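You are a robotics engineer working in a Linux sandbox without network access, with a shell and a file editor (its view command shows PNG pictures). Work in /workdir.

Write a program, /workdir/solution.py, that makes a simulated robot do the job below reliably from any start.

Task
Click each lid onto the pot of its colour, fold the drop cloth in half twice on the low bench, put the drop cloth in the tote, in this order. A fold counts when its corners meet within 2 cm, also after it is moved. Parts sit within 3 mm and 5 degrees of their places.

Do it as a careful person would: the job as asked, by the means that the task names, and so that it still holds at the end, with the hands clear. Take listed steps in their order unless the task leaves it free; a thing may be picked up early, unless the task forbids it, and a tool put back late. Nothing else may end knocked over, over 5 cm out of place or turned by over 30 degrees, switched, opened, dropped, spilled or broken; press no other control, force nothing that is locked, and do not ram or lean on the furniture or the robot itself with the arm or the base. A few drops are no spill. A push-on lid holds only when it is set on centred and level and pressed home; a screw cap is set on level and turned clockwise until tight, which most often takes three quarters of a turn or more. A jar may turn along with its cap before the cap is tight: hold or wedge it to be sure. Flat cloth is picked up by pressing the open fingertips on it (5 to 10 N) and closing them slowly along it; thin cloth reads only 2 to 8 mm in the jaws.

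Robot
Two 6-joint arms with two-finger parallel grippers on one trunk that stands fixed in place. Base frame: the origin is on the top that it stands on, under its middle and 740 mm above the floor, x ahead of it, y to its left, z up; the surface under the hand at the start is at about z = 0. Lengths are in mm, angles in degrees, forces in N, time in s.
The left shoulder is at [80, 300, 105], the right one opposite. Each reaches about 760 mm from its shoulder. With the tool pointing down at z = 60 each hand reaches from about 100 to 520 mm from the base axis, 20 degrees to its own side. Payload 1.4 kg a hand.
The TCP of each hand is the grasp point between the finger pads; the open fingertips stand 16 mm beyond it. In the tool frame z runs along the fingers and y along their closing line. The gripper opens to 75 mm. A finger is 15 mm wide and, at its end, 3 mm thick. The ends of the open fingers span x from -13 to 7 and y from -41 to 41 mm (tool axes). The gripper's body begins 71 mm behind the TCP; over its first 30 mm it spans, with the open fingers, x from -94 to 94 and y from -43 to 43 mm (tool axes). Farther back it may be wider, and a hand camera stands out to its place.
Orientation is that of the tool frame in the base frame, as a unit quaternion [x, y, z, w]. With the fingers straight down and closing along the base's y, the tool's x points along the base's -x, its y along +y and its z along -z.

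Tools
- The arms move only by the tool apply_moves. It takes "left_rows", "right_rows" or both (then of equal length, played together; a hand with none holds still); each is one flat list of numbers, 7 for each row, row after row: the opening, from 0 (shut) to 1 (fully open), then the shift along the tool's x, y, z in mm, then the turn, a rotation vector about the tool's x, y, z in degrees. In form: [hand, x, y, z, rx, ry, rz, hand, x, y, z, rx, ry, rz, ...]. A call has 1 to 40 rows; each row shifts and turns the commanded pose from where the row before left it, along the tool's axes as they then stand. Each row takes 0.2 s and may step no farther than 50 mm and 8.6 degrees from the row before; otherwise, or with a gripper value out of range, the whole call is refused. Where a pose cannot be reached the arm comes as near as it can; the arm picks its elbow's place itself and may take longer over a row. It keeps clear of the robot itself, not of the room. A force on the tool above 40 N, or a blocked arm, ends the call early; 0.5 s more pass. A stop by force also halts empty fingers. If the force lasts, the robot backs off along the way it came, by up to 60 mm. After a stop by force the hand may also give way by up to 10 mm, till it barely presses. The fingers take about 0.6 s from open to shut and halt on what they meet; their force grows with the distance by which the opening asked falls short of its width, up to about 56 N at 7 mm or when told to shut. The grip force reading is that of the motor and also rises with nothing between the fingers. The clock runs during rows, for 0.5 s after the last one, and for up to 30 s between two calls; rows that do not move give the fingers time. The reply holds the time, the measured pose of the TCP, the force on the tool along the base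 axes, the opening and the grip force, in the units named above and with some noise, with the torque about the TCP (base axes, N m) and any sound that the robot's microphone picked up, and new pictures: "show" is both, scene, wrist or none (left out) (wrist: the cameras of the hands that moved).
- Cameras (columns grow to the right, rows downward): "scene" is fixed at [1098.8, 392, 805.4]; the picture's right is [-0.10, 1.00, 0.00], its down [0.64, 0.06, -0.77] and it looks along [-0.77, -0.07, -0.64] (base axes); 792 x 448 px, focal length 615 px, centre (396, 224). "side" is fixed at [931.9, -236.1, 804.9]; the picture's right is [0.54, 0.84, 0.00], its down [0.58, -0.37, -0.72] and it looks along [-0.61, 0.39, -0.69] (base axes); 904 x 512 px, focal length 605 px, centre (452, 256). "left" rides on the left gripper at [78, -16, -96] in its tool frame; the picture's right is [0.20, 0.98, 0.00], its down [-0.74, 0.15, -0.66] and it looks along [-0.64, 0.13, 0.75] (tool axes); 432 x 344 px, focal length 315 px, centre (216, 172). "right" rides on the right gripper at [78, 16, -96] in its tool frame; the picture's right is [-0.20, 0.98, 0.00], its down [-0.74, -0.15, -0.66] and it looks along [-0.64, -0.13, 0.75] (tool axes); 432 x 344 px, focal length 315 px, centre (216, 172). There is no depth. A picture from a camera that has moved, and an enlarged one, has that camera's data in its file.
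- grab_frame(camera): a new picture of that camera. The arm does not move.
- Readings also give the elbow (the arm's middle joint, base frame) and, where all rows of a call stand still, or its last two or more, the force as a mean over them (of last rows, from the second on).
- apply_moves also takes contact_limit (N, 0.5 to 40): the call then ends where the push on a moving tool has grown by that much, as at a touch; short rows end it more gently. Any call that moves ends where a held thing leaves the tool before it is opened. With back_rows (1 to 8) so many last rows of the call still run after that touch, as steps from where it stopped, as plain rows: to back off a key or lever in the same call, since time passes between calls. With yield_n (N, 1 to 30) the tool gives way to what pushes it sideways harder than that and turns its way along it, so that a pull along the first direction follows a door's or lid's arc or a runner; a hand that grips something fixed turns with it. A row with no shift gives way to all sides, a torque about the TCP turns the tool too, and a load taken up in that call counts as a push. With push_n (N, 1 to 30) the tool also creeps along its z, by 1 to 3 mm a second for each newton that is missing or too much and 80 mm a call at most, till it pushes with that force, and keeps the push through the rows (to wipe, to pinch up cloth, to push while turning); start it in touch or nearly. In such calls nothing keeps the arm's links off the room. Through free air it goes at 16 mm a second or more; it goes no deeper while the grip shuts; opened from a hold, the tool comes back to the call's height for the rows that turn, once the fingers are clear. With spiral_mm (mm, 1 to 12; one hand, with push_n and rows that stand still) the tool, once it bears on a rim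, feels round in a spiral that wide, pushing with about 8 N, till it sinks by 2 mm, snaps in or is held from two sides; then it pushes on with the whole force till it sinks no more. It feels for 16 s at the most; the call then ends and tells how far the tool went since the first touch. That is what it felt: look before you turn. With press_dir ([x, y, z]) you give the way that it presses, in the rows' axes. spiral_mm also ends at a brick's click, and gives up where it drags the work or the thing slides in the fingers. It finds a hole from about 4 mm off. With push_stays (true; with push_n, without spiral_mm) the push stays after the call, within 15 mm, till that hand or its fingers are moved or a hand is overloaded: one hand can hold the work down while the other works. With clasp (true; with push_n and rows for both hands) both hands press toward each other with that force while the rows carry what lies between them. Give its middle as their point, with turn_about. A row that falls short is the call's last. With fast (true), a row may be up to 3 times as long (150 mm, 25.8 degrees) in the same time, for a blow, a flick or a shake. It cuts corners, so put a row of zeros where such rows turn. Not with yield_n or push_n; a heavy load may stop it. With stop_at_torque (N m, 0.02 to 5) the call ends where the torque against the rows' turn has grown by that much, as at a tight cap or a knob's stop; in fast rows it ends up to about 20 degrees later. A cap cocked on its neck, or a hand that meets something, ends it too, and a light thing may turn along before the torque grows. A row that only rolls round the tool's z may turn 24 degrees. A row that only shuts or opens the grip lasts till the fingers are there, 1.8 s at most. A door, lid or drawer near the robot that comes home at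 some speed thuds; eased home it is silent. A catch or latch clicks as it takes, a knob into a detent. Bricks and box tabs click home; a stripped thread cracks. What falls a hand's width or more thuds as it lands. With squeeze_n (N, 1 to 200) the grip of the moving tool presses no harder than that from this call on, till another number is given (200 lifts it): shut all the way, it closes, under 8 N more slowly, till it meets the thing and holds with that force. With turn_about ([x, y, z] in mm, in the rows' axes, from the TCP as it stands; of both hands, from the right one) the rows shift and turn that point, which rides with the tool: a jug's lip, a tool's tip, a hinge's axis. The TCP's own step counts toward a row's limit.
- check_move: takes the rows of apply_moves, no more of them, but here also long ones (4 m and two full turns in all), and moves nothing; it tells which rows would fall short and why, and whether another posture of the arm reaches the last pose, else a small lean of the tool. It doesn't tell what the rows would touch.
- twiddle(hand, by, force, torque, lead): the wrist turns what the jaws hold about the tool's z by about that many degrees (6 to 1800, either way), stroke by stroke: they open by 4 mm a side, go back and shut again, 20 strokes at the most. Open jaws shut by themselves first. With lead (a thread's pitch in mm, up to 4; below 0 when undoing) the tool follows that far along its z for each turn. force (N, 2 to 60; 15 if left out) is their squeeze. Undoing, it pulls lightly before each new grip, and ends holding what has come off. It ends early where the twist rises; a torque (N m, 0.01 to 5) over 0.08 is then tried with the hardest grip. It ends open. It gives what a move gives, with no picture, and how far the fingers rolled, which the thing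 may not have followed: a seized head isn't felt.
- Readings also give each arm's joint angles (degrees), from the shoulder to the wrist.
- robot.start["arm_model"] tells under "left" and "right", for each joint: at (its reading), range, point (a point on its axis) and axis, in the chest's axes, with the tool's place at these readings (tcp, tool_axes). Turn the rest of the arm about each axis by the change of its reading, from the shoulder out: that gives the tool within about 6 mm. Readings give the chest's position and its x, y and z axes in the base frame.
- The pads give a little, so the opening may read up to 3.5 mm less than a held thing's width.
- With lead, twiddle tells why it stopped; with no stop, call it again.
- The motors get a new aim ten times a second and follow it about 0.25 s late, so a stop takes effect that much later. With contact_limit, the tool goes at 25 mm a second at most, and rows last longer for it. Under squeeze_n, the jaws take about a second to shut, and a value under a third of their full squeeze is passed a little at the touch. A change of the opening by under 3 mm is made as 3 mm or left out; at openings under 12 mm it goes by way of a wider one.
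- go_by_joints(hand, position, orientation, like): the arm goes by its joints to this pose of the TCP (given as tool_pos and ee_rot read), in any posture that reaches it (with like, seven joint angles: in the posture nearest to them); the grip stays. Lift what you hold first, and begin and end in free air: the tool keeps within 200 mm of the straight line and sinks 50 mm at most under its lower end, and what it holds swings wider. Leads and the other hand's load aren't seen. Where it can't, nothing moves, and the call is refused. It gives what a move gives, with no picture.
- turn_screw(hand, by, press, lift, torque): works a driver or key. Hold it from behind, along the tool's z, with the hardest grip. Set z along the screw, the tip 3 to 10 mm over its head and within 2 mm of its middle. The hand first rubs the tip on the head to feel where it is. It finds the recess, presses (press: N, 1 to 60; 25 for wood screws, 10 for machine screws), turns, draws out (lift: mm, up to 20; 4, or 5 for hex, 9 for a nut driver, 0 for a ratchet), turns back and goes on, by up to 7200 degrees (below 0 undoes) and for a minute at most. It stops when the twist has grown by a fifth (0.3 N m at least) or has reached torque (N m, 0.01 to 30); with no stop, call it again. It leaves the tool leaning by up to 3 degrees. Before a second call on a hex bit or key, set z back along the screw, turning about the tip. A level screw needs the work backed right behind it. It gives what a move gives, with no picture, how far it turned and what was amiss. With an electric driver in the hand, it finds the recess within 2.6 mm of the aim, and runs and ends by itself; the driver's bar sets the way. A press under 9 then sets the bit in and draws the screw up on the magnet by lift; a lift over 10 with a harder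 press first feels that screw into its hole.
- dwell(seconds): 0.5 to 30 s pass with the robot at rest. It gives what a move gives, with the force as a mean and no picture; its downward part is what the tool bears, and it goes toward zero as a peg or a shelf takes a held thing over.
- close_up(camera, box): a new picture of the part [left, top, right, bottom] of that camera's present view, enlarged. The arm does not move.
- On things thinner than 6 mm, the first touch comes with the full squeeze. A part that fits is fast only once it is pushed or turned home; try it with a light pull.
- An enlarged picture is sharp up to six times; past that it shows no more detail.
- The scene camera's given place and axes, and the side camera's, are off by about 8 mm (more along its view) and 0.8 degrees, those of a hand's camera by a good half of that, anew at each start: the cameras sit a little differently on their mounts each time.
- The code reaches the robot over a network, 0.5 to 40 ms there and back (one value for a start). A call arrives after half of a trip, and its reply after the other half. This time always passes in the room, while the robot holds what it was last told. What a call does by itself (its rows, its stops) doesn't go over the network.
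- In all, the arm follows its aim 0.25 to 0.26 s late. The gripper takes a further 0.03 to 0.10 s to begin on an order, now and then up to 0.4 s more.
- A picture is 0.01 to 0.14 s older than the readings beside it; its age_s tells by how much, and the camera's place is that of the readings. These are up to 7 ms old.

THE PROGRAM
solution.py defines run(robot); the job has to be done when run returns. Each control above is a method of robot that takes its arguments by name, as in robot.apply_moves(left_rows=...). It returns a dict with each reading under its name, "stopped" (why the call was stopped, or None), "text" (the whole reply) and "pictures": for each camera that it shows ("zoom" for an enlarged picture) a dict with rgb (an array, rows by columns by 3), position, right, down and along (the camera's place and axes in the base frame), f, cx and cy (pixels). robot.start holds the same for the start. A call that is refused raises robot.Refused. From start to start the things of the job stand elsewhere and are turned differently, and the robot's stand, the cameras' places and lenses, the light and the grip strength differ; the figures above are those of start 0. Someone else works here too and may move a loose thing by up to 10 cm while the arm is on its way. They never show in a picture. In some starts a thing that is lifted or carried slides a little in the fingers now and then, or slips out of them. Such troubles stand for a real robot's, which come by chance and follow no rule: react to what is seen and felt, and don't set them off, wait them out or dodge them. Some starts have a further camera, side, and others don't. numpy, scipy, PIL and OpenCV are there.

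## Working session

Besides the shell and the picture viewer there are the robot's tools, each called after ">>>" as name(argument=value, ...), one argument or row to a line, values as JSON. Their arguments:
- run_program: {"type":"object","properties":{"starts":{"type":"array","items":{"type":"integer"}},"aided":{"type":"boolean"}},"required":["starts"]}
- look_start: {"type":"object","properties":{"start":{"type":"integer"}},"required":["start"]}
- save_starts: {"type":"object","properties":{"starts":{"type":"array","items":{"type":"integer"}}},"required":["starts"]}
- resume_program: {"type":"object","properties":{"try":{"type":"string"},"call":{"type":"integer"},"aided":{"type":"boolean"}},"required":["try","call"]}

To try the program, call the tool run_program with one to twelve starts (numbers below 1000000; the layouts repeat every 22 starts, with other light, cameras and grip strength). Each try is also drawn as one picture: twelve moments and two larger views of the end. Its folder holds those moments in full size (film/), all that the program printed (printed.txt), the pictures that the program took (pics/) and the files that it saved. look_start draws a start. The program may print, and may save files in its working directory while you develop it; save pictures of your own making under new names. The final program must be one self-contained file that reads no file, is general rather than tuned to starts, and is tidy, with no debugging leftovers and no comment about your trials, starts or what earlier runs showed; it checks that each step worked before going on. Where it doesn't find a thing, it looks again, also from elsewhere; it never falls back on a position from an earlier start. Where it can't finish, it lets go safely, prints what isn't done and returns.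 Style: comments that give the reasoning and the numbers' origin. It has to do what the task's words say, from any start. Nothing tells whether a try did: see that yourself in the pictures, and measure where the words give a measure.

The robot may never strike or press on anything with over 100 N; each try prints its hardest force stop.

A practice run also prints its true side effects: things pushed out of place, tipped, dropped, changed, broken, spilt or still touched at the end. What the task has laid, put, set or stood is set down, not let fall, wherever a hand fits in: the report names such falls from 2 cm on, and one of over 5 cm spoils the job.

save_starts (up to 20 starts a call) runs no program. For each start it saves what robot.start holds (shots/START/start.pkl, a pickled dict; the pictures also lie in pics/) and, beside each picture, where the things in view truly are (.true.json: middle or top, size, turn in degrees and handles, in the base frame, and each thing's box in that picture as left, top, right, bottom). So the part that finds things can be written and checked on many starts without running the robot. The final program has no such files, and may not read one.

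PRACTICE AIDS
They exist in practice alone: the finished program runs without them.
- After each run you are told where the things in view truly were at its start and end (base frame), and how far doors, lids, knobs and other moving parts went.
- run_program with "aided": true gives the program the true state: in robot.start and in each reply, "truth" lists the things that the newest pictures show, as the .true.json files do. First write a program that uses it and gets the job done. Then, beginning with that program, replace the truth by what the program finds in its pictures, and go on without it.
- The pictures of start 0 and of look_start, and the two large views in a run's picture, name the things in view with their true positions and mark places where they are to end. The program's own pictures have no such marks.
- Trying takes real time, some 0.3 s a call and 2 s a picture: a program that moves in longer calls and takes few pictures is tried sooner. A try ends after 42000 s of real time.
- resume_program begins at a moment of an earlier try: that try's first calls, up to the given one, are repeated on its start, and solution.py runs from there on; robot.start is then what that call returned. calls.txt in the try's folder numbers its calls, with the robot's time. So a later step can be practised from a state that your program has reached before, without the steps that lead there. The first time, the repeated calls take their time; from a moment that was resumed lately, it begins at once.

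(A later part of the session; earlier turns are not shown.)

```bash
cd /workdir; sh dev/ov.sh 085; ls runs/*/kept.pkl | wc -l; ls -la runs/*/kept.pkl | awk '{print $5,$9}' | tail -20
```

```text
== 085_start0: 76 end l2r|96 tail 343 l2r r0N|111 span 530 l2r r0N|141 span 329 l1F r0N|178 span 582 l2F r0N|209 span 334 l2F r3F|268 span 346 l2N r3N|303 span 587 l1N r3N|336 span 345 l2F r3N|383 span 588 l1F r3N|413 span 317 l1F r0F|450 !! the cloth was not carried through: stopped in row 9 (right hand|473 tail 399 l1F r3N|489 span 579 l1F r3N|520 span 319 l1F r0F|578 span 323 l1N r0N|613 span 596 l2N r0N|643 span 324 l1F r0N|679 span 587 l2F r0N|703 !! no corner of the cloth lies flat |
== 085_start1: 86 end r2r|103 tail 326 l0r r2r|117 span 470 l0r r2r|149 span 285 l0r r1F|191 span 557 l0r r2F|215 !! no corner of the cloth lies flat |237 tail 450 l0r r2F|244 span 472 l0r r2F|284 span 318 l3F r2F|301 put |332 nipped l0F r1F|354 placed l0F r1F|358 folded |369 patted |398 side 231 l3r r3r|401 dragged l3r r3r|407 creep l3r r3r|412 creep l3r r3r|417 creep l3r r3r|425 placed l3r r3r|432 folded |441 patted |459 scooped l3r|462 stow 1 l3r|465 stow 2 l3r|468 stow 3 l3r|471 stow 4 l1r|474 stow 5 l3r|477 stow 6 l3r|488 stowed |
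== 085_start10: 84 end r0r|103 tail 230 l2N r0r|118 span 402 l2N r0r|145 !! no corner of the cloth lies flat |167 tail 450 l2N r0N|180 span 597 l2N r0N|212 span 354 l2N r3F|237 !! no corner of the cloth lies flat |259 tail 450 l2N r0r|271 span 563 l2N r0r|303 span 360 l2N r3F|339 span 495 l2N r0F|342 !! the cloth was not carried through: stopped in row 15 (right han|378 end l1r|397 tail 401 l1r r3N|411 span 550 l1r r3N|441 span 312 l1r r0F|486 span 591 l1r r3F|520 span 329 l2F r3F|581 put |608 nipped l1F r0F|751 span 333 l1F r0N|788 span 594 l2F r0N|819 span 339 l2F r3F|837 put |865 nipped l1F r0F|883 placed l1F r0F|887 folded |898 patted |917 !! the cloth lies out of the left hand's reach |
== 085_start12: 76 end l2N|95 tail 450 l2N r0r|109 span 593 l2N r0r|158 span 425 l3N r0r|185 !! no corner of the cloth lies flat |226 end l0r|243 tail 346 l0r r2r|255 span 445 l0r r2r|297 span 424 l1N r2r|321 !! no corner of the cloth lies flat |354 end l3N|373 tail 450 l3N r1r|386 span 569 l3N r1r|417 span 329 l0F r1r|444 !! no corner of the cloth lies flat |474 end l3N|493 tail 305 l3N r1N|509 span 513 l3N r1N|540 span 325 l0F r1N|580 span 573 l3F r1N|612 span 336 l3F r2F|629 put |668 nipped l0F r1F|690 placed l3F r1F|694 folded |705 patted |733 side 234 l2r r2r|736 dragged l2r r2r|742 creep l2r r2r|747 creep l2r r2r|752 creep l2r r2r|759 placed l2r r2r|766 folded |775 patted |793 scooped l2r|796 stow 1 l2r|799 stow 2 l2r|802 stow 3 l2r|805 stow 4 l1r|808 stow 5 l1r|811 stow 6 l0r|816 drawn l0r|821 drawn l0r|828 stowed |
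== 085_start13: 85 end l0r|102 tail 319 l0r r2r|113 span 412 l0r r2r|158 span 494 l1N r2r|203 span 481 l0N r2r|227 !! no corner of the cloth lies flat |269 end l2r|290 tail 358 l2r r0r|302 span 462 l2r r0r|333 span 358 l3F r0r|357 !! no corner of the cloth lies flat |395 end l0r|421 tail 230 l0r r2r|434 span 373 l0r r2r|482 span 530 l0N r2r|512 span 238 l3F r2r|551 span 526 l0F r2r|582 span 329 l0F r1F|599 put |627 nipped l3F r2F|648 placed l3F r2F|652 folded |663 patted |694 side 241 l1r r2r|697 dragged l1r r2r|703 creep l1r r2r|708 creep l1r r2r|713 creep l1r r2r|720 placed l1r r2r|727 folded |736 patted |757 scooped l2r|760 stow 1 l2r|763 stow 2 l2r|766 stow 3 l2r|769 stow 4 l0r|772 stow 5 l2r|775 stow 6 l2r|786 stowed |
== 085_start14: 81 end r2r|102 tail 373 l0r r2r|112 span 438 l0r r2r|144 span 320 l0r r1F|168 !! no corner of the cloth lies flat |197 end r2N|216 tail 450 l0r r2N|229 span 579 l0r r2N|259 span 298 l0r r1F|300 span 574 l0r r2F|331 span 333 l3F r2F|367 put |395 nipped l0F r1F|417 placed l3F r1F|421 folded |432 patted |462 side 227 l3r r0r|465 dragged l3r r0r|471 creep l3r r0r|476 creep l3r r0r|481 creep l3r r0r|490 placed l3r r0r|499 folded |508 patted |526 scooped l3r|529 stow 1 l3r|532 stow 2 l3r|535 stow 3 l3r|538 stow 4 l3r|541 stow 5 l3r|544 stow 6 l3r|555 stowed |
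== 085_start15: 102 end l2r|121 tail 346 l2r r0r|137 span 542 l2r r0r|167 span 322 l1F r0r|214 span 583 l2F r0r|244 span 333 l2F r3F|279 put |307 nipped l1F r0F|327 placed l1F r0F|331 folded |342 patted |383 side 233 l3r r0r|386 dragged l3r r0r|392 creep l3r r0r|397 creep l3r r0r|402 creep l3r r0r|409 placed l3r r0r|416 folded |425 patted |446 scooped l0r|449 stow 1 l0r|452 stow 2 l0r|455 stow 3 l0r|458 stow 4 l0r|461 stow 5 l0r|464 stow 6 l0r|475 stowed |
== 085_start19: 84 end l0r|102 tail 273 l0r r2N|120 span 502 l0r r2N|151 span 334 l3F r2N|186 span 587 l0F r2N|216 span 324 l0F r1F|233 put |260 nipped l3F r2F|280 placed l3F r2F|284 folded |295 patted |322 side 221 l1r r2r|325 dragged l1r r2r|331 creep l1r r2r|336 creep l1r r2r|341 creep l1r r1r|348 placed l1r r1r|355 folded |364 patted |383 scooped l1r|386 stow 1 l1r|389 stow 2 l1r|392 stow 3 l1r|395 stow 4 l1r|398 stow 5 l1r|401 stow 6 l1r|412 stowed |
== 085_start3: 99 end l0r|126 tail 257 l0r r2N|142 span 459 l0r r2N|172 span 304 l3F r2N|210 span 585 l0F r2N|242 span 331 l0F r1F|259 put |287 nipped l3F r2F|307 placed l3F r2F|311 folded |322 patted |355 placed l2r|399 !! a corner of the cloth is not to be had |427 end l0N|444 tail 434 l0N r2N|454 span 503 l0N r2N|500 span 464 l1N r2N|524 !! no corner of the cloth lies flat |547 tail 313 l0r r2N|566 span 554 l0r r2N|598 span 303 l3F r2N|634 span 589 l0F r2N|664 span 331 l0F r1F|744 put |772 nipped l3F r2F|796 placed l3F r2F|800 folded |811 patted |841 side 228 l1r r1r|844 dragged l1r r1r|850 creep l1r r1r|855 creep l1r r1r|860 creep l1r r1r|869 placed l1r r1r|876 folded |885 patted |926 scooped l1r|929 stow 1 l1r|932 stow 2 l1r|935 stow 3 l1r|938 stow 4 l3r|941 stow 5 l3r|944 stow 6 l3r|949 drawn l3r|954 drawn l3r|961 stowed |
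== 085_start5: 85 end r0r|103 tail 290 l2N r0r|123 span 572 l2N r0r|153 span 320 l2N r3F|177 !! no corner of the cloth lies flat |199 tail 450 l2N r0r|212 span 570 l2N r0r|244 span 345 l2N r3F|279 span 583 l2N r0F|310 span 315 l1F r0F|337 put |365 nipped l2F r3F|508 span 325 l2N r3F|549 span 592 l2N r0F|580 span 317 l1F r0F|617 put |647 nipped l2F r3F|673 placed l2F r3F|677 folded |688 patted |710 placed r1r|740 side 187 l2r r1r|743 dragged l2r r1r|749 creep l2r r2r|754 creep l2r r2r|759 creep l1r r1r|768 placed l1r r1r|775 folded |784 patted |802 scooped l1r|805 stow 1 l1r|808 stow 2 l1r|811 stow 3 l1r|814 stow 4 l1r|817 stow 5 l2r|820 stow 6 l1r|831 stowed |
== 085_start6: 83 end r2r|102 tail 408 l0r r2r|114 span 518 l0r r2r|157 span 401 l0r r3N|181 !! no corner of the cloth lies flat |210 end r1N|230 tail 441 l3r r1N|241 span 532 l3r r1N|269 span 246 l3r r2F|318 span 501 l3r r1N|362 span 421 l3r r0N|386 !! no corner of the cloth lies flat |421 end r0N|438 tail 437 l2r r0N|447 span 485 l2r r0N|491 span 477 l2r r1N|515 !! no corner of the cloth lies flat |565 end r3r|585 tail 230 l0r r3r|596 span 325 l0r r3r|620 !! no corner of the cloth lies flat |663 end r0N|680 tail 419 l3r r0N|688 span 450 l3r r0N|732 span 437 l3r r1N|759 !! no corner of the cloth lies flat |
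== 085_start7: 87 end l0N|115 tail 340 l0N r2r|124 span 393 l0N r2r|168 span 424 l1N r2r|192 !! no corner of the cloth lies flat |235 end l1r|253 tail 450 l1r r3r|260 span 461 l1r r2r|305 span 462 l0N r2r|332 !! no corner of the cloth lies flat |376 end l1r|395 tail 450 l1r r3N|408 span 574 l1r r3N|449 span 337 l2F r3N|486 span 594 l1F r3N|516 span 332 l1F r0F|533 put |564 nipped l2F r3F|584 placed l1F r3F|588 folded |599 patted |628 side 232 l3r r3r|631 dragged l3r r0r|637 creep l3r r0r|642 creep l3r r0r|647 creep l3r r0r|654 placed l3r r0r|661 folded |670 patted |687 scooped l0r|690 stow 1 l0r|693 stow 2 l0r|696 stow 3 l0r|699 stow 4 l0r|702 stow 5 l2r|705 stow 6 l2r|710 drawn l2r|715 drawn l2r|722 stowed |
88
17434060 runs/071_start4/kept.pkl
31609524 runs/072_start4/kept.pkl
29052912 runs/073_start4/kept.pkl
12320822 runs/074_start4/kept.pkl
26496302 runs/075_start4/kept.pkl
3486806 runs/076_start4/kept.pkl
3486806 runs/077_start4/kept.pkl
3486806 runs/078_start4/kept.pkl
3486806 runs/081_start4/kept.pkl
15573644 runs/082_start4/kept.pkl
29520938 runs/083_start4/kept.pkl
20455746 runs/084_start0/kept.pkl
20455746 runs/084_start1/kept.pkl
19990646 runs/084_start10/kept.pkl
19060446 runs/084_start12/kept.pkl
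20920846 runs/084_start13/kept.pkl
19525546 runs/084_start14/kept.pkl
21851046 runs/084_start3/kept.pkl
20455746 runs/084_start6/kept.pkl
20455746 runs/084_start7/kept.pkl
```

```bash
cd /workdir; sed -n '/## put/,$p' runs/085_start19/notes.txt | grep -v ': carry' | sed -E "s/sides \[[^]]*\]//; s/, /,/g; s/  +/ /g" | cut -c1-230
```

```text
233: ## put t=400 [[468,303,18],[342,-21,15],[208,39,1],[361,361,1]] []
237: pat left [15. -3.5 -2.8] [-0.3,-1.0,4.7]
239: pat right [17.5 -2.1 3.9] [1.6,2.0,7.4]
245: stack 0.91 Corner([202.4 45.9] in 21 angle 90 straight 0.00 hems [3. 3.]) expected [202.3 45.7 1. ]
245: pinch right Corner([202.4 45.9] in 21 angle 90 straight 0.00 hems [3. 3.]) yaw -248.43 lean 10.00
248: pressed [-1. -0.7 2.2] [-0.1,-0.2,10.1] level -1.52
250: shut [5.1 1.4 3.4] 1.90 58.90
253: stack 0.85 Corner([349.4 355. ] in -70 angle 90 straight 0.00 hems [3. 3.]) expected [364.2 366.6 1. ]
253: pinch left Corner([349.4 355. ] in -70 angle 90 straight 0.00 hems [3. 3.]) yaw 16.49 lean 10.00
256: pressed [-3.1 -1. -3.7] [0.3,0.2,9.4] level -1.95
258: shut [-1. -8.7 -3.2] 1.90 58.80
260: ## nipped t=436 [[447,300,17],[327,-25,15],[220,49,11],[354,331,2]] [('l',3,6,1.9,'F'),('r',2,7,1.9,'F')]
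264: ## hang t=443 [[336,402,43],[173,96,21],[150,92,504],[286,367,499]] [('l',3,8,1.9,'F'),('r',2,11,1.5,'F')]
265: look back right 15.71 0.70 150 10 -35
267: look back left 34.25 0.00 60 0 45
269: ## half t=450 [[387,372,1],[238,58,3],[472,-46,238],[601,217,245]] [('l',3,6,1.9,'F'),('r',2,10,1.5,'F')]
269: fit 14.73 2 [227.2 69.9 0. ] [1.1 2.3 0. ] -27.00
272: stack 0.86 Corner([388.7 377. ] in -69 angle 90 straight 0.00 hems [3. 3.]) expected [382.6 374.8 1. ]
272: lower left [382.6 374.8 1. ] Corner([388.7 377. ] in -69 angle 90 straight 0.00 hems [3. 3.])
273: stack 0.92 Corner([230.1 61.3] in 21 angle 90 straight 0.00 hems [3. 3.]) expected [227.2 69.9 1. ]
273: lower right [227.2 69.9 1. ] Corner([230.1 61.3] in 21 angle 90 straight 0.00 hems [3. 3.])
273: strain 8.19 planned 5.20
275: placed left [-1.3 -1.1 -0.1] yaw off -0.65 inset [24. -3.9 0. ] lower Corner([388.7 377. ] in -69 angle 90 straight 0.00 hems [3. 3.])
278: placed right [-0.4 2.1 0.2] yaw off -0.57 inset [24. -0.6 0. ] lower Corner([230.1 61.3] in 21 angle 90 straight 0.00 hems [3. 3.])
280: ## placed t=466 [[381,374,1],[236,58,3],[255,68,15],[394,350,12]] [('l',3,4,1.9,'F'),('r',2,8,1.5,'F')]
284: ## folded t=469 [[381,374,1],[236,58,3],[242,60,15],[383,366,3]] []
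288: pat left [14.9 -2.8 -1. ] [0.5,0.9,3.6]
290: pat right [18.5 -2.8 4.8] [2.3,1.2,5.9]
295: ## patted t=481 [[381,374,1],[232,56,2],[234,57,4],[383,366,3]] []
302: stack 0.85 Corner([232.3 49.5] in 23 angle 90 straight 0.00 hems [3. 2.8]) expected [230.1 61.3 1. ]
302: pinch left Corner([232.3 49.5] in 23 angle 90 straight 0.00 hems [3. 2.8]) yaw -71.67 lean 10.00
306: pressed [ 0.3 -0.5 -1.7] [-0.2,0.2,6.5] level 4.13
308: shut [ 4. 0.6 -0.8] 1.90 58.90
310: behind 8.285671 of 980
314: stack 0.82 Corner([428. -54.1] in 108 angle 90 straight 0.00 hems [1.4 3. ]) expected [449.9 -49.2 1. ]
314: pinch right Corner([428. -54.1] in 108 angle 90 straight 0.00 hems [1.4 3. ]) yaw 18.33 lean 10.00
318: pressed [ 1.1 1.1 -0.3] [-3.7,-1.4,5.4] level 4.26
320: shut [0.1 4.7 1.1] 2.20 59.00
322: ## side 221 t=522 [[376,354,1],[280,81,40],[282,76,49],[377,347,3]] [('l',1,12,1.9,'r'),('r',2,188,2.2,'r')]
322: turn (array([393.6,-69.9,193.3]),array([238.6, 12.3,193.3]),0.25) gap 34.61 [array([12.,18.,24.]),array([30.,24.,36.])]
325: ## dragged t=525 [[317,235,1],[233,19,198],[237,18,207],[318,227,3]] [('l',1,9,1.9,'r'),('r',2,179,2.2,'r')]
325: turn (array([426.4, -8. ,115. ]),array([271.3, 74.1,115. ]),0.55) gap 29.29 [array([18.]),array([36.])]
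326: turn (array([449.8, 36.2, 62. ]),array([294.8,118.3, 62. ]),0.85) gap 35.86 [array([12.]),array([30.])]
328: stack 0.62 Corner([335.9 241.4] in 270 angle 90 straight 0.00 hems [2.9 3. ]) expected [321.2 217.4 1. ]
329: stack 0.45 Corner([528.3 103.9] in 181 angle 90 straight 0.00 hems [0. 0.9]) expected [516.9 113.8 1. ]
331: ## creep t=532 [[317,235,1],[286,119,71],[288,121,79],[318,227,3]] [('l',1,12,1.9,'r'),('r',2,185,2.2,'r')]
331: turn (array([478.5, 86.6, 38. ]),array([323.5,168.7, 38. ]),1) gap 32.48 [array([18.]),array([18.])]
333: stack 0.70 Corner([331.8 239.5] in 273 angle 90 straight 0.00 hems [3. 3.]) expected [335.9 241.4 1. ]
334: stack 0.87 Corner([530.3 123.9] in 198 angle 90 straight 0.00 hems [3. 0.7]) expected [531.6 137.7 1. ]
336: ## creep t=536 [[317,235,1],[316,168,49],[319,171,57],[318,227,3]] [('l',1,12,1.9,'r'),('r',2,182,2.2,'r')]
336: turn (array([485.1, 96.4, 28. ]),array([330.1,178.6, 28. ]),1) gap 31.93 [array([18.]),array([24.])]
338: stack 0.62 Corner([336.1 239.8] in 269 angle 90 straight 0.00 hems [1.7 3. ]) expected [333.2 233.5 1. ]
339: stack 0.90 Corner([533.4 126. ] in 198 angle 90 straight 0.00 hems [3. 0.3]) expected [528.9 129.9 1. ]
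341: ## creep t=540 [[317,235,1],[321,178,37],[324,182,46],[318,227,3]] [('l',1,12,1.9,'r'),('r',1,186,2.2,'r')]
341: turn (array([498. ,114.5, 15. ]),array([335.5,215.8, 15. ]),1) gap 30.26 [array([24.]),array([30.])]
343: placed left [ 0.2 -0.8 0.3] yaw off 104.17 level -25.05
346: placed right [-0. 2.4 -0.3] yaw off 103.26 level 24.31
348: ## placed t=548 [[319,245,1],[328,216,23],[331,220,30],[320,237,3]] [('l',1,13,1.9,'r'),('r',1,197,2.2,'r')]
355: ## folded t=559 [[319,245,1],[332,223,12],[325,239,15],[320,237,3]] []
359: pat left [14.6 -1.7 2.4] [-1.3,0.7,8.6]
364: ## patted t=570 [[319,245,1],[332,223,11],[324,243,9],[317,243,2]] []
369: tote 1.00 [397.8 556.2 -0. ]
372: stack 0.90 Corner([540.6 146.1] in 202 angle 90 straight 0.00 hems [2.6 0.6]) expected [533.4 126. 1. ]
372: pinch left Corner([540.6 146.1] in 202 angle 90 straight 0.00 hems [2.6 0.6]) yaw 18.32 lean 15.00
377: pressed [ 0.7 1. -5.1] [-3.6,1.3,6.0] level 0.20
379: shut [ 0.9 0.7 -3.8] 3.30 59.50
381: behind 0.0 of 13
383: ## scooped t=595 [[330,246,1],[340,223,10],[333,243,9],[327,244,2]] [('l',1,165,3.0,'r')]
383: clear 55.59
386: ## stow 1 t=598 [[329,249,1],[342,229,11],[332,247,9],[326,247,2]] [('l',1,186,3.0,'r')]
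386: clear 32.92
389: ## stow 2 t=602 [[297,274,1],[322,280,12],[300,276,9],[298,272,2]] [('l',1,186,2.6,'r')]
389: clear 15.50
392: ## stow 3 t=604 [[301,322,1],[325,329,15],[304,323,10],[302,320,2]] [('l',1,190,2.6,'r')]
392: clear 38.25
395: ## stow 4 t=606 [[303,385,36],[325,376,45],[303,378,44],[305,386,40]] [('l',1,202,2.6,'r')]
395: clear 30.17
398: ## stow 5 t=608 [[296,473,5],[310,469,13],[290,475,12],[292,475,6]] [('l',1,206,2.6,'r')]
398: clear 19.67
401: ## stow 6 t=610 [[297,559,5],[309,550,13],[292,563,12],[295,562,6]] [('l',1,209,2.6,'r')]
403: rim 100 []
405: rim 100 []
412: ## stowed t=618 [[297,559,5],[309,550,13],[292,563,12],[295,562,6]] []
414: rim 100 []
```

View /workdir/runs/085_start19/film.png

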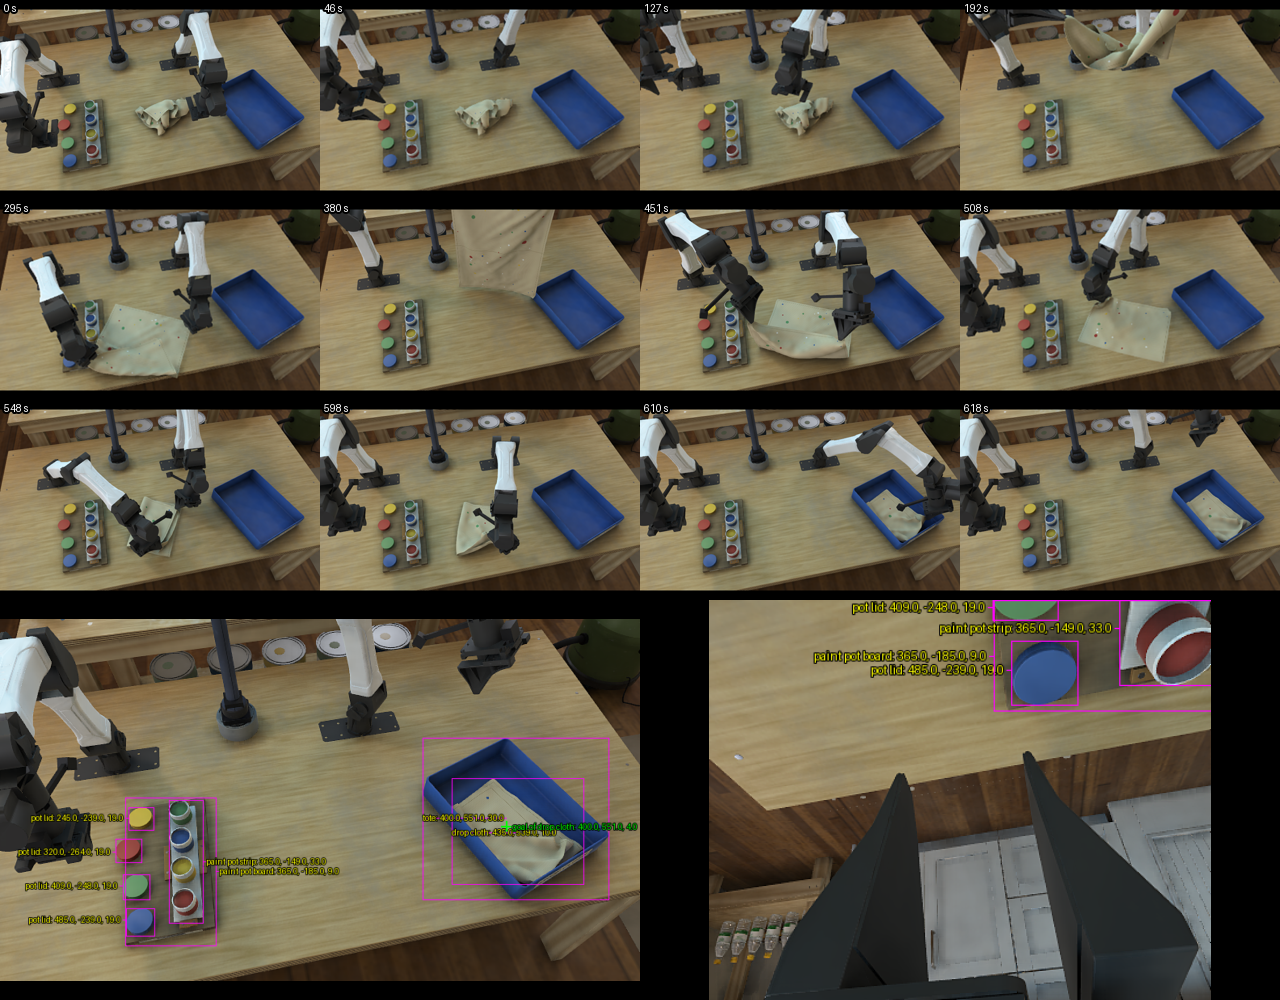

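```bash
cd /workdir; cat > dev/eb.py <<'E'
import sys,re,ast,glob,numpy as np
np.set_printoptions(precision=0,suppress=True,linewidth=200,formatter={'float':lambda x:'%4.0f'%x})
def vec(s): return np.array([float(x) for x in s.split()])
for f in sorted(sum([glob.glob(f'/workdir/runs/{p}*/notes.txt') for p in sys.argv[1:]],[])):
    L=open(f).read().split('\n');P={};S={};pin={}
    for l in L:
        m=re.search(r'pinch (\w+) \w+\(\[(.*?)\] in (-?\d+)',l)
        if m: last=m.group(1);pin[last]=[vec(m.group(2)),float(m.group(3))]
        m=re.search(r'shut \[(.*?)\] ([\d.]+)',l)
        if m and pin: pin[last].append(vec(m.group(1)));pin[last].append(float(m.group(2)))
        m=re.search(r'placed (\w+) \[(.*?)\] yaw off (\S+) inset \[(.*?)\] lower \w+\(\[(.*?)\] in (-?\d+)',l)
        if m: P[m.group(1)]=(vec(m.group(2)),float(m.group(3)),vec(m.group(4)),vec(m.group(5)),float(m.group(6)))
        m=re.search(r'## (.*?) t=(\d+) (\[\[.*?\]\])',l)
        if m:
            S[m.group(1)]=np.array(ast.literal_eval(m.group(3)),float)
            if m.group(1)=='patted':
              if len(P)==2:
                for a,(err,yo,ins,c,inw) in P.items():
                    t=np.radians(inw);R=np.array([[np.cos(t),-np.sin(t),0],[np.sin(t),np.cos(t),0],[0,0,1]]);c=np.r_[c,1]
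                    o=[p for k,p in P.items() if k!=a][0];s=np.sign((np.r_[o[3],1]-c)@R[:,1]);R[:,1]*=s  # lateral + = toward short edge side
                    o=np.argsort(np.linalg.norm(S['placed']-c,axis=1))[:2]
                    tip=c+R@(ins*[1,s,1]);top=o[np.argmin(np.linalg.norm((S['placed'][o]-tip)[:,:2],axis=1))];lo=[k for k in o if k!=top][0]
                    print(f.split('/')[-2][:3]+f.split('/')[-2][9:].rjust(3),a[0],top,lo,'true lower',(S['placed'][lo]-c)@R,'held',(S['placed'][top]-S['placed'][lo])@R,'rel',(S['folded'][top]-S['folded'][lo])@R,'pat',(S['patted'][top]-S['patted'][lo])@R,'lo moved',((S['patted'][lo]-S['placed'][lo])@R)[:2],'yaw %3.0f lat %3.0f'%(yo*s,ins[1]*s),'open',pin.get(a,[0]*4)[-1])
              P={}
E
python3 dev/eb.py 085 08[0-3] 07
```

```text
085  1 l 0 3 true lower [   1    2    0] held [  25   -3   25] rel [  14   -9   20] pat [   6   -6    6] lo moved [  -9    9] yaw  -6 lat  -2 open 1.8
085  1 r 1 2 true lower [  -6    7    0] held [  32   -5   10] rel [  17   -8    2] pat [  18   -4    2] lo moved [  -1   -0] yaw   6 lat   3 open 2.1
085 10 l 1 2 true lower [   0   -8    0] held [  27    3    9] rel [  14    4    2] pat [  18    4    2] lo moved [  -1    1] yaw  -2 lat  -2 open 1.9
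085 10 r 0 3 true lower [  -0   11    5] held [  27  -17   12] rel [  19  -11   19] pat [  -1   -2    2] lo moved [  -1   -0] yaw   4 lat   3 open 1.7
085 12 l 0 3 true lower [  15    5    0] held [  12   -4   26] rel [  -6    1   14] pat [ -14    3    7] lo moved [   1   -1] yaw   0 lat   4 open 1.6
085 12 r 1 2 true lower [   7   -0    0] held [  21   -2   18] rel [   8   -2    4] pat [   7   -2    4] lo moved [  -5   -4] yaw  -1 lat  -3 open 1.6
085 13 l 3 0 true lower [  -3   -1    0] held [  31   -1   22] rel [  15    1   13] pat [  14    1   12] lo moved [   0    0] yaw   9 lat   2 open 1.8
085 13 r 2 1 true lower [ -14    8    0] held [  39  -12   23] rel [  11  -14    5] pat [   9  -13    5] lo moved [  -5    4] yaw  -4 lat  -0 open 1.8
085 14 l 3 0 true lower [  27   -6   26] held [  -7    4  -26] rel [  17    0   -9] pat [  18    0   -6] lo moved [ -25    5] yaw  -4 lat  -0 open 1.8
085 14 r 1 2 true lower [  -2    4    0] held [  29   -4    7] rel [  13    1    2] pat [  15    2    2] lo moved [  -3   -2] yaw   3 lat   3 open 1.9
085 15 l 1 2 true lower [  -3    9    0] held [  32   -4   14] rel [  19   -2    2] pat [  17    0    2] lo moved [   1    5] yaw   0 lat   6 open 1.8
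085 15 r 0 3 true lower [ -16    9    2] held [  43  -15    1] rel [  16  -15    1] pat [   8  -15   -1] lo moved [ -10    4] yaw   3 lat   0 open 2.0
085 19 l 3 0 true lower [   0    8    0] held [  27   -4   11] rel [   8    1    2] pat [   8    1    2] lo moved [   0    0] yaw   1 lat   4 open 1.9
085 19 r 2 1 true lower [   4   -5    2] held [  21    3   12] rel [   6   -0   12] pat [   2    0    2] lo moved [  -4   -0] yaw  -1 lat  -1 open 1.9
085  3 l 3 0 true lower [  -4   -8    0] held [  29    8   12] rel [  16    8    2] pat [  22    8    2] lo moved [   0    0] yaw  -3 lat   4 open 1.8
085  3 r 2 1 true lower [   1   16    0] held [  28  -24    9] rel [  -0  -20    1] pat [  -1  -21    2] lo moved [  -0   -1] yaw   8 lat   1 open 1.8
085  3 l 3 0 true lower [   1   -2    0] held [  27   -5   10] rel [  15   -1    2] pat [  19   -0    2] lo moved [   0    1] yaw   2 lat   3 open 1.8
085  3 r 2 1 true lower [   7   -5    0] held [  20    7   17] rel [  19   11    4] pat [   4    1    4] lo moved [  -5    2] yaw  -0 lat  -0 open 1.8
085  5 r 3 0 true lower [   1   -5    3] held [  24    4   15] rel [   3    1    5] pat [   2    1    6] lo moved [  -0    2] yaw   7 lat   5 open 1.8
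085  5 l 2 1 true lower [  25  -18    0] held [  -4   14   16] rel [ -12   16   23] pat [ -22   11   16] lo moved [  -7    4] yaw   7 lat   2 open 1.8
085  7 l 2 1 true lower [   2    1    3] held [  29    2   30] rel [  -0   -1    3] pat [  -1    0    3] lo moved [   2   10] yaw  -2 lat   5 open 1.8
085  7 r 3 0 true lower [   8  -11    1] held [  26    7    0] rel [  22    7    2] pat [  21    8    1] lo moved [ -10   -2] yaw   0 lat   1 open 1.9
```

```bash
cd /workdir; for s in 3 13 15 7 10; do echo == $s; grep -E "## (half|placed)|: lower |: stack|placed (left|right)|look back|: fit " runs/085_start$s/notes.txt | awk '/## half/{buf=""} {buf=buf"\n"$0} /## placed/{if (buf ~ /## half/ && buf ~ /inset/) print buf; buf=""}' | sed -E "s/sides \[[^]]*\]//; s/, /,/g; s/  +/ /g; s/angle 90 straight 0.00//" | grep -v ": lower" | cut -c1-150; done
```

```text
== 3

296: ## half t=490 [[398,424,1],[264,101,1],[507,8,236],[605,282,247]] [('l',3,5,1.8,'F'),('r',2,6,1.8,'F')]
296: fit 11.80 6 [242.9 72. 0. ] [3. 6.1 0. ] -23.67
299: stack 0.61 Corner([396.3 426.4] in -68  hems [3. 3.]) expected [378.8 382. 1. ]
300: stack 0.83 Corner([253.9 107.1] in 16  hems [3. 1.5]) expected [242.9 72. 1. ]
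304: placed left [-0.2 -0. 1.5] yaw off 3.37 inset [24. -4.4 0. ] lower Corner([396.3 426.4] in -68  hems [3. 3.])
305: placed right [-0.4 -0.1 0.4] yaw off 8.09 inset [24. 1. 0.] lower Corner([253.9 107.1] in 16  hems [3. 1.5])
307: ## placed t=506 [[402,433,1],[250,123,1],[283,108,10],[405,403,13]] [('l',3,5,1.8,'F'),('r',2,9,1.8,'F')]

781: ## half t=1215 [[388,424,1],[275,93,1],[494,12,244],[610,280,249]] [('l',3,10,1.8,'F'),('r',2,14,1.8,'F')]
781: fit 13.62 22 [267.9 109.5 0. ] [ 7. 13.2 0. ] -20.55
784: stack 0.58 Corner([389.1 427.7] in -71  hems [1.2 3. ]) expected [384.5 420.7 1. ]
785: stack 0.89 Corner([264.3 93. ] in 25  hems [3. 3.]) expected [267.9 109.5 1. ]
787: stack 0.88 Corner([384.6 424.5] in -63  hems [3. 3.]) expected [384.5 420.7 1. ]
788: stack 0.90 Corner([264.5 93.1] in 25  hems [3. 3.]) expected [267.9 109.5 1. ]
791: placed right [ 0.9 0.9 -0.7] yaw off -0.37 inset [24. -0.3 0. ] lower Corner([264.5 93.1] in 25  hems [3. 3.])
794: placed left [-0.1 -0.6 0.5] yaw off -1.60 inset [24. -2.6 0. ] lower Corner([384.6 424.5] in -63  hems [3. 3.])
796: ## placed t=1236 [[387,425,1],[273,92,1],[288,107,18],[404,403,11]] [('l',3,11,1.8,'F'),('r',2,10,1.8,'F')]
== 13

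636: ## half t=1039 [[334,448,1],[251,113,1],[484,67,240],[583,347,251]] [('l',3,16,1.8,'F'),('r',2,14,1.8,'F')]
636: fit 14.93 5 [235.2 127. 0. ] [5. 3.4 0. ] -16.40
639: stack 0.71 Corner([330. 452.6] in -56  hems [3. 3.]) expected [331.5 454.5 1. ]
640: stack 0.90 Corner([235.2 123.6] in 29  hems [3. 3.]) expected [235.2 127. 1. ]
643: placed left [ 0.2 -0.3 0.5] yaw off -9.41 inset [24. -1.7 0. ] lower Corner([330. 452.6] in -56  hems [3. 3.])
646: placed right [0.2 1.6 1.1] yaw off -3.95 inset [24. -0.3 0. ] lower Corner([235.2 123.6] in 29  hems [3. 3.])
648: ## placed t=1056 [[329,455,1],[219,124,1],[259,133,24],[347,430,23]] [('l',3,15,1.8,'F'),('r',2,15,1.8,'F')]
== 15

316: ## half t=512 [[497,113,225],[572,393,238],[334,500,1],[244,164,4]] [('l',1,7,1.8,'F'),('r',0,3,2.0,'F')]
316: fit 13.12 4 [237. 178.4 0. ] [4.1 3. 0. ] -18.00
319: stack 0.75 Corner([335.9 504.8] in -59  hems [3. 3.]) expected [340.5 496.8 1. ]
320: stack 0.91 Corner([235.6 169.9] in 27  hems [3. 3.]) expected [237. 178.4 1. ]
322: placed left [ 0.5 -1.1 0.2] yaw off -0.33 inset [24. -6. 0.] lower Corner([335.9 504.8] in -59  hems [3. 3.])
325: placed right [-0.1 2.4 1.2] yaw off 2.59 inset [24. 0.2 0. ] lower Corner([235.6 169.9] in 27  hems [3. 3.])
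327: ## placed t=528 [[262,177,4],[347,478,15],[327,503,1],[217,171,3]] [('l',1,7,1.8,'F'),('r',0,9,2.0,'F')]
== 7

573: ## half t=958 [[280,133,6],[362,471,4],[575,359,257],[512,78,223]] [('l',2,24,1.8,'F'),('r',3,8,1.8,'F')]
573: fit 11.04 31 [265. 128.8 0. ] [ 7.5 17.7 0. ] -15.19
576: stack 0.88 Corner([360.6 475.1] in -62  hems [3. 3.]) expected [356.9 467.3 1. ]
577: stack 0.89 Corner([262.6 138. ] in 29  hems [3. 3.]) expected [265. 128.8 1. ]
579: placed left [ 0.3 -0. 1.2] yaw off 2.44 inset [24. -4.6 0. ] lower Corner([360.6 475.1] in -62  hems [3. 3.])
582: placed right [1.9 2.6 1.7] yaw off 0.49 inset [24. 0.8 0. ] lower Corner([262.6 138. ] in 29  hems [3. 3.])
584: ## placed t=974 [[275,132,2],[361,473,4],[373,446,34],[294,151,2]] [('l',1,22,1.8,'F'),('r',3,11,1.8,'F')]
== 10

874: ## half t=1455 [[622,-217,254],[491,45,234],[264,-1,1],[398,-326,3]] [('l',1,4,1.9,'F'),('r',0,11,1.5,'F')]
874: fit 20.30 2 [267.5 -15.6 0. ] [2.8 1.1 0. ] 22.00
877: stack 0.92 Corner([260.1 -7. ] in -22  hems [3. 3.]) expected [267.5 -15.6 1. ]
878: stack 0.87 Corner([ 396.3 -331.1] in 66  hems [3. 3.]) expected [ 395. -331.2 1. ]
879: placed left [ 1.3 -1.2 -0.9] yaw off 2.22 inset [24. 1.6 0. ] lower Corner([260.1 -7. ] in -22  hems [3. 3.])
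881: placed right [0.2 0.4 1.4] yaw off 3.95 inset [24. 2.8 0. ] lower Corner([ 396.3 -331.1] in 66  hems [3. 3.])
883: ## placed t=1469 [[413,-309,18],[287,-13,10],[263,0,1],[386,-327,6]] [('l',1,5,1.9,'F'),('r',0,12,1.5,'F')]
```

```bash
cd /workdir; cat src/c_sight.py
```

```text
# ----------------------------------------------------------------------------
# Seeing the coloured things: outlines are matched in pictures, and one least
# squares fit settles the things' places and the errors of cameras and arms.
# ----------------------------------------------------------------------------

# Hue, its spread and the least saturation. Yellow is narrow: bare wood lies next to it.
HUES = {"red": (358, 22, 0.40), "yellow": (52, 11, 0.55),
        "green": (135, 40, 0.28), "blue": (220, 22, 0.42)}
RING = along(np.linspace(0, 2 * np.pi, 48, endpoint=False))


def colour_scores(rgb):
    hsv = cv2.cvtColor(cv2.GaussianBlur(rgb.astype(np.float32) / 255, (0, 0), 0.7),
                       cv2.COLOR_RGB2HSV)
    lit = np.clip(hsv[..., 2] / 0.08 - 1, 0, 1)
    return {name: (np.clip(2 - 1.3 * np.abs((hsv[..., 0] - hue + 180) % 360 - 180) / spread, 0, 1)
                   * np.clip((hsv[..., 1] - saturation) / 0.25 + 0.5, 0, 1) * lit)
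            for name, (hue, spread, saturation) in HUES.items()}


def colour_tints(rgb):
    """How far each pixel leans to each colour, above what bare wood shows. Unlike the
    scores, this still steps at an outline under glare or in deep shade."""
    r, g, b = np.moveaxis(cv2.GaussianBlur(rgb.astype(np.float32), (0, 0), 0.7), 2, 0)
    total = r + g + b + 50
    return {"red": np.maximum((r - g - 0.5 * np.maximum(g - b, 0)) / total, -0.03),
            "yellow": np.maximum((np.minimum(r, g) - b) / total, 0.07),
            "green": np.maximum((g - np.maximum(r, b)) / total, -0.01),
            "blue": np.maximum((b - np.maximum(r, g)) / total, 0.0)}


def shifts(directions):
    """Twists (speed at the origin, turn; one a column) of shifts along these rows."""
    return np.vstack([directions.T, 0 * directions.T])


def turns(axes, points):
    """Twists of turns about axes through points."""
    return np.vstack([np.cross(points, axes).T, axes.T])


class Shot(View):
    """A view that knows where the arms hide things."""

    def __init__(self, picture):
        super().__init__(picture)
        self.hidden = np.zeros(self.rgb.shape[:2], np.uint8)

    @cached_property
    def scores(self):
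        return colour_scores(self.rgb)

    @cached_property
    def tints(self):
        return {colour: tint + 0.04 * self.scores[colour]
                for colour, tint in colour_tints(self.rgb).items()}

    def hide(self, centres, radii, parts):
        depth = (centres - self.place) @ self.axes[2]
        rim = RING[::4] @ self.axes
        for part in parts:
            part = part[depth[part] > 15]
            if len(part):
                pixels = self.pixel(centres[part, None] + radii[part, None, None] * rim)
                pixels = np.clip(pixels, -9000, 9000).reshape(-1, 2).astype(np.int32)
                cv2.fillConvexPoly(self.hidden, cv2.convexHull(pixels), 1)

    def sees(self, points):
        return self.shows(points) & (self.sample(self.hidden, points) == 0)


class FixedShot(Shot):
    def __init__(self, picture, errors, arms):
        super().__init__(picture)
        self.errors = errors
        self.update()
        for arm in arms:
            centres, radii = arm.bulk(arm.q)
            self.hide(centres, radii + 12, ARM_PARTS)

    def update(self):
        (place, axes), error = self.told, self.errors.value
        self.place = place + error[:3] @ axes
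        self.axes = axes @ from_rotvec(error[3:] @ axes).T
        self.twists = {self.errors: np.hstack([shifts(axes), turns(axes, self.place)])}


class HandShot(Shot):
    # What the joints are off in one picture, beyond the arm's error model.
    PLAY = np.array([0.15, 0.06, 0.06, 0.08, 0.08, 0.08]) * DEG

    def __init__(self, picture, arm, other):
        super().__init__(picture)
        self.arm, self.reading, self.slack = arm, arm.reading.copy(), arm.slack
        self.opening = arm.opening
        self.play = Unknown(self.PLAY)
        place, tool = arm.forward(arm.reading)
        self.mount = (self.told[0] + arm.drift - place) @ tool, self.told[1] @ tool
        self.update()
        centres, radii = arm.bulk(arm.q, arm.opening)
        self.hide(centres, radii + arm.blur, ARM_PARTS[-2:])
        centres, radii = other.bulk(other.q)
        self.hide(centres, radii + 12, ARM_PARTS)

    def update(self):
        errors = self.arm.errors
        self.q = self.arm.true_angles(self.reading) - [self.slack, 0, 0, 0, 0, 0] + self.play.value
        points, axes, self.tool = self.arm.chain(self.q)
        self.tcp = points[6]
        self.place = self.tcp + self.tool @ (self.mount[0] + errors.value[12:15])
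        self.axes = self.mount[1] @ (self.tool @ from_rotvec(errors.value[15:18])).T
        joints = turns(axes, points[:6])
        self.twists = {self.play: joints, errors: np.hstack(
            [joints - shifts(self.arm.lever.T), joints * (self.reading - USUAL_POSTURE),
             shifts(self.tool.T), turns(self.tool.T, self.place), shifts(np.eye(3))])}


class Body:
    """A thing of one colour. Its pose is the middle of its foot and a rotation vector."""

    def __init__(self, colour, place, give, yaw=0.0):
        self.colour, self.yaw = colour, yaw
        self.pose = Unknown(give, np.r_[place, 0, 0, 0])

    @property
    def place(self):
        return self.pose.value[:3]

    @property
    def axes(self):
        return from_rotvec(self.pose.value[3:]) @ turn(2, self.yaw)

    @property
    def twists(self):
        return {self.pose: np.hstack([shifts(np.eye(3)), turns(np.eye(3), self.place)])}

    def hides(self, points, eye):
        """Whether the thing, taken as an upright cylinder, is in the way to the eye."""
        way = eye - points
        last = np.maximum((self.place[2] + self.HEIGHT + 1 - points[:, 2]) / way[:, 2], 0)
        first = np.clip((self.place[2] - 1 - points[:, 2]) / way[:, 2], 0, last)
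        nearest = ((self.place - points) * way)[:, :2].sum(1) / norm(way[:, :2]) ** 2
        passing = points + way * np.clip(nearest, first, last)[:, None]
        return (norm((passing - self.place)[:, :2]) < self.RADIUS + 2) & (last > 0)

    def distance(self, points):
        top = self.place[2] + self.HEIGHT + self.RADIUS * norm(self.axes[:2, 2])
        return post_distance(points, self.place, self.RADIUS, top)

    @staticmethod
    def arc(radius, z, chosen, up=0):
        """Points, tangents and the ways out of the colour, of part of a level circle."""
        ring = RING[chosen]
        return radius * ring + z * UP, np.cross(UP, ring), 0 * ring + up * UP if up else ring


# Sizes of the things, fitted to views from all round. Lids and pots stand on a board.
BOARD_TOP = 12.0


class Lid(Body):
    RADIUS, HEIGHT = 24.8, 13.0
    GIVE = [50, 50, 8, 12 * DEG, 12 * DEG, 1e-4]  # it may lean over the board's edge
    LEVELS = (BOARD_TOP, 0.0, 50.0)  # on the board, on the bench, on the pots

    def settle(self):
        """A lid that is nearly level at the board's height lies flat on it."""
        if abs(self.place[2] - BOARD_TOP) < 3 and norm(self.pose.value[3:]) < 11 * DEG:
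            self.pose.expected[2] = BOARD_TOP
            self.pose.give[2:5] = 0.3, 0.3 * DEG, 0.3 * DEG

    def outline(self, eye):
        front = RING @ unit(eye * [1, 1, 0]) - self.RADIUS / max(norm(eye[:2]), 1)
        return [self.arc(self.RADIUS, self.HEIGHT, front < -0.1),
                self.arc(self.RADIUS, 1.4, front > 0.25)]

    @classmethod
    def pattern(cls, towards):
        """Points in and round the colour, for an eye that lies this way."""
        front = (RING[::3] @ towards > 0)[:, None]
        inside = np.vstack([RING[::4] * 20, RING[::12] * 9]) + cls.HEIGHT * UP
        return inside, RING[::3] * (cls.RADIUS + 6) + np.where(front, 0, cls.HEIGHT) * UP


class Pot(Body):
    """White, with a coloured band low on its wall and paint below its rim."""
    RADIUS, BORE, HEIGHT, PAINT, BAND = 21.25, 18.9, 42.0, 34.4, (8.7, 27.4)
    LEVELS = (BOARD_TOP,)
    GIVE = [50, 50, 0.3, 0.2 * DEG, 0.2 * DEG, 1e-4]

    def outline(self, eye):
        front = RING @ unit(eye * [1, 1, 0])
        wall = front - self.RADIUS / max(norm(eye[:2]), 1) > 0.3
        # The near rim hides this much of the paint.
        shade = (self.HEIGHT - self.PAINT) * norm(eye[:2]) / (eye[2] - self.HEIGHT) / self.BORE / 2
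        return [self.arc(self.BORE, self.HEIGHT, front > shade + 0.2),
                self.arc(self.BORE, self.PAINT, front < -shade - 0.1),
                self.arc(self.RADIUS, self.BAND[1], wall, 1),
                self.arc(self.RADIUS, self.BAND[0], wall, -1)]

    @classmethod
    def pattern(cls, towards):
        front = along(heading(towards) + np.array([-0.7, -0.25, 0.25, 0.7]))
        inside = [RING[::8] * 9 - 4 * towards + cls.PAINT * UP, front * cls.RADIUS + 21 * UP]
        return np.vstack(inside), np.vstack([front * cls.RADIUS + 37 * UP,
                                             RING[::6] * (cls.RADIUS + 1) + cls.HEIGHT * UP])


class Tote(Body):
    HALF, HEIGHT, WALL, FLOOR = np.array([155.0, 120]), 60.0, 6.0, 4.0
    GIVE = [50, 50, 0.3, 0.1 * DEG, 0.1 * DEG, 20 * DEG]

    def outline(self, eye):
        parts = []
        for k, out in enumerate(RING[::12]):
            way = np.cross(UP, out)
            wall, length = self.HALF[k % 2], self.HALF[1 - k % 2]
            z = 0 if eye @ out > wall else self.HEIGHT
            points = out * wall + z * UP + np.linspace(-0.8, 0.8, 16)[:, None] * length * way
            parts.append((points, 0 * points + way, 0 * points + out))
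        return parts

    @classmethod
    def pattern(cls, towards):
        x, y = grid(np.linspace(-1, 1, 5), np.linspace(-1, 1, 5))
        edge = np.maximum(np.abs(x), np.abs(y)) == 1
        inside = np.c_[np.c_[x, y] * (cls.HALF - 12), 0 * x + cls.HEIGHT]
        outside = np.c_[np.c_[x, y] * (cls.HALF + 12), 0 * x][edge]
        outside[outside @ towards < 0, 2] = cls.HEIGHT
        return inside, outside

    def hides(self, points, eye):
        return np.zeros(len(points), bool)

    def distance(self, points):
        """To the walls and the floor: a hand may go inside."""
        yaw = heading(self.axes[:, 0])
        solid = box_distance(points, self.place, yaw, np.r_[self.HALF, self.HEIGHT])
        hollow = box_distance(points, self.place + (500 + self.FLOOR) * UP, yaw,
                              np.r_[self.HALF - self.WALL, 500])
        above = np.maximum(points[..., 2] - self.HEIGHT, 0)
        return np.maximum(solid, np.where(hollow < 0, np.hypot(hollow, above), -np.inf))


def pattern_fit(shot, colour, kind, places, yaw=0.0):
    """How well such a thing at each of these places explains the picture, up to 1."""
    axes = turn(2, yaw)
    inside, outside = kind.pattern(unit((shot.place - places.mean(0)) * [1, 1, 0]) @ axes)
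    score = shot.scores[colour]
    return (shot.sample(score, places[:, None] + inside @ axes.T).mean(1)
            - shot.sample(score, places[:, None] + outside @ axes.T).mean(1))


class Sighting:
    """Pixels that belong to points of a body; each counts across its edge only."""

    def __init__(self, shot, body, points, pixels, normals, noise=1.0):
        self.shot, self.body, self.noise = shot, body, noise
        self.points, self.pixels, self.normals = points, pixels, normals
        self.visible = len(points)  # how many points of the outline were in sight

    @property
    def share(self):
        return len(self.points) / self.visible

    def misfit(self):
        shot, body = self.shot, self.body
        points = body.place + self.points @ body.axes.T
        pixels = shot.pixel(points)
        depth = (points - shot.place) @ shot.axes[2]
        slope = np.c_[self.normals * shot.f, -((pixels - shot.centre) * self.normals).sum(1)]
        slope = slope @ shot.axes / (depth[:, None] * self.noise)
        wrench = np.hstack([slope, np.cross(points, slope)])
        parts = {unknown: wrench @ twist for unknown, twist in body.twists.items()}
        for unknown, twist in shot.twists.items():
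            parts[unknown] = parts.get(unknown, 0) - wrench @ twist
        return ((pixels - self.pixels) * self.normals).sum(1) / self.noise, parts

    @classmethod
    def of_points(cls, shot, body, points, pixels, noise):
        return cls(shot, body, np.repeat(points, 2, 0), np.repeat(pixels, 2, 0),
                   np.tile(np.eye(2), (len(points), 1)), noise)


def match_outline(shot, body, others, reach):
    """Seeks the body's colour edge within so many mm of where it is expected."""
    reach = np.clip(reach / shot.mm_per_pixel(body.place), 2, 40)
    axes = body.axes
    local, tangents, outward = (np.vstack(part) for part in
                                zip(*body.outline((shot.place - body.place) @ axes)))
    points = body.place + local @ axes.T
    visible = shot.sees(points)
    for other in others:
        if other is not body:
            visible &= ~other.hides(points, shot.place)
    if visible.sum() < 6:
        return None
    local, points = local[visible], points[visible]
    pixels = shot.pixel(points)
    normals = unit(shot.pixel(points + 0.1 * tangents[visible] @ axes.T) - pixels)[:, ::-1] * [1, -1]
    out = shot.pixel(points + 0.1 * outward[visible] @ axes.T) - pixels
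    normals *= np.sign((out * normals).sum(1))[:, None]

    def profile(image, steps):
        u = pixels[:, None] + steps[..., None] * normals[:, None]
        return map_coordinates(image, [u[..., 1], u[..., 0]], float, order=1, mode="nearest")

    steps = np.arange(-reach - 1.5, reach + 1.6, 0.5)
    score = profile(shot.tints[body.colour], steps)
    drop, steps = score[:, :-6] - score[:, 6:], steps[3:-3]
    best = (drop * (1 - 0.3 * (steps / reach) ** 2)).argmax(1)
    good = drop[np.arange(len(best)), best] > 0.035
    # The tint is not linear, which would shift the edge: place it halfway between the raw colours.
    fine = steps[best, None] + np.linspace(-2.5, 2.5, 11)
    rgb = np.stack([profile(shot.rgb[..., c], fine) for c in range(3)], -1)
    contrast = rgb[:, :1] - rgb[:, -1:]
    inner = ((rgb - rgb[:, -1:]) * contrast).sum(-1) / (norm(contrast) ** 2 + 1)
    edge = fine[:, 0] + 0.5 * (np.clip(inner, 0, 1).sum(1) - 0.5)
    found = pixels + edge[:, None] * normals
    # From afar, blur runs neighbouring edges together.
    noise = max(1.0, reach / 4, (shot.mm_per_pixel(body.place) / 1.4) ** 2)
    sighting = Sighting(shot, body, local[good], found[good], normals[good], noise)
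    sighting.visible = len(good)
    return sighting


def match_all(shot, bodies, reach, others=()):
    found = (match_outline(shot, body, [*bodies, *others], reach) for body in bodies)
    return [s for s in found if s and s.share > 0.3]


def adjust(sightings, unknowns, rounds=3):
    """Gauss-Newton on these unknowns, with little weight on stray edges."""
    ends = np.cumsum([len(u.give) for u in unknowns])
    columns = {u: np.arange(end - len(u.give), end) for u, end in zip(unknowns, ends)}
    give = np.concatenate([u.give for u in unknowns])
    shots = {s.shot for s in sightings}
    for _ in range(rounds):
        normal = np.eye(len(give))
        pull = np.concatenate([u.expected - u.value for u in unknowns]) / give
        for sighting in sightings:
            misfit, parts = sighting.misfit()
            parts = {u: part for u, part in parts.items() if u in columns}
            if parts:
                index = np.concatenate([columns[u] for u in parts])
                slopes = np.hstack(list(parts.values())) * give[index]
                weighted = slopes.T / (1 + misfit ** 2)
                normal[np.ix_(index, index)] += weighted @ slopes
                pull[index] -= weighted @ misfit
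        step = np.linalg.solve(normal, pull) * give
        for u in unknowns:
            u.value += step[columns[u]]
        for shot in shots:
            shot.update()


def lock_on(shot, bodies, unknowns, reach, others=()):
    """Matches and fits in turn, ever more narrowly. Gives the last sightings."""
    for reach in np.geomspace(reach, 1.5, 4):
        sightings = match_all(shot, bodies, reach, others)
        adjust(sightings, unknowns, 2)
    return sightings


def rough_shift(shot, bodies, reach):
    """Sightings of the bodies' middles, from the shift of the whole picture (up to so many
    pixels) that best lays their patterns on their colours."""
    steps = np.linspace(-reach, reach, 41)
    offsets = np.stack(grid(steps, steps), 1)
    total = np.zeros(len(offsets))
    for body in bodies:
        pattern = body.pattern(unit((shot.place - body.place) * [1, 1, 0]) @ body.axes)
        for sign, points in zip((1, -1), pattern):
            u = shot.pixel(body.place + points @ body.axes.T) + offsets[:, None]
            total += sign * map_coordinates(shot.scores[body.colour], [u[..., 1], u[..., 0]],
                                            order=1).mean(1)
    best = offsets[(total - 0.1 * norm(offsets) / reach).argmax()]
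    return [Sighting.of_points(shot, body, np.zeros((1, 3)), shot.pixel([body.place]) + best,
                               reach / 3)
            for body in bodies if shot.shows(body.place, -reach)]
```

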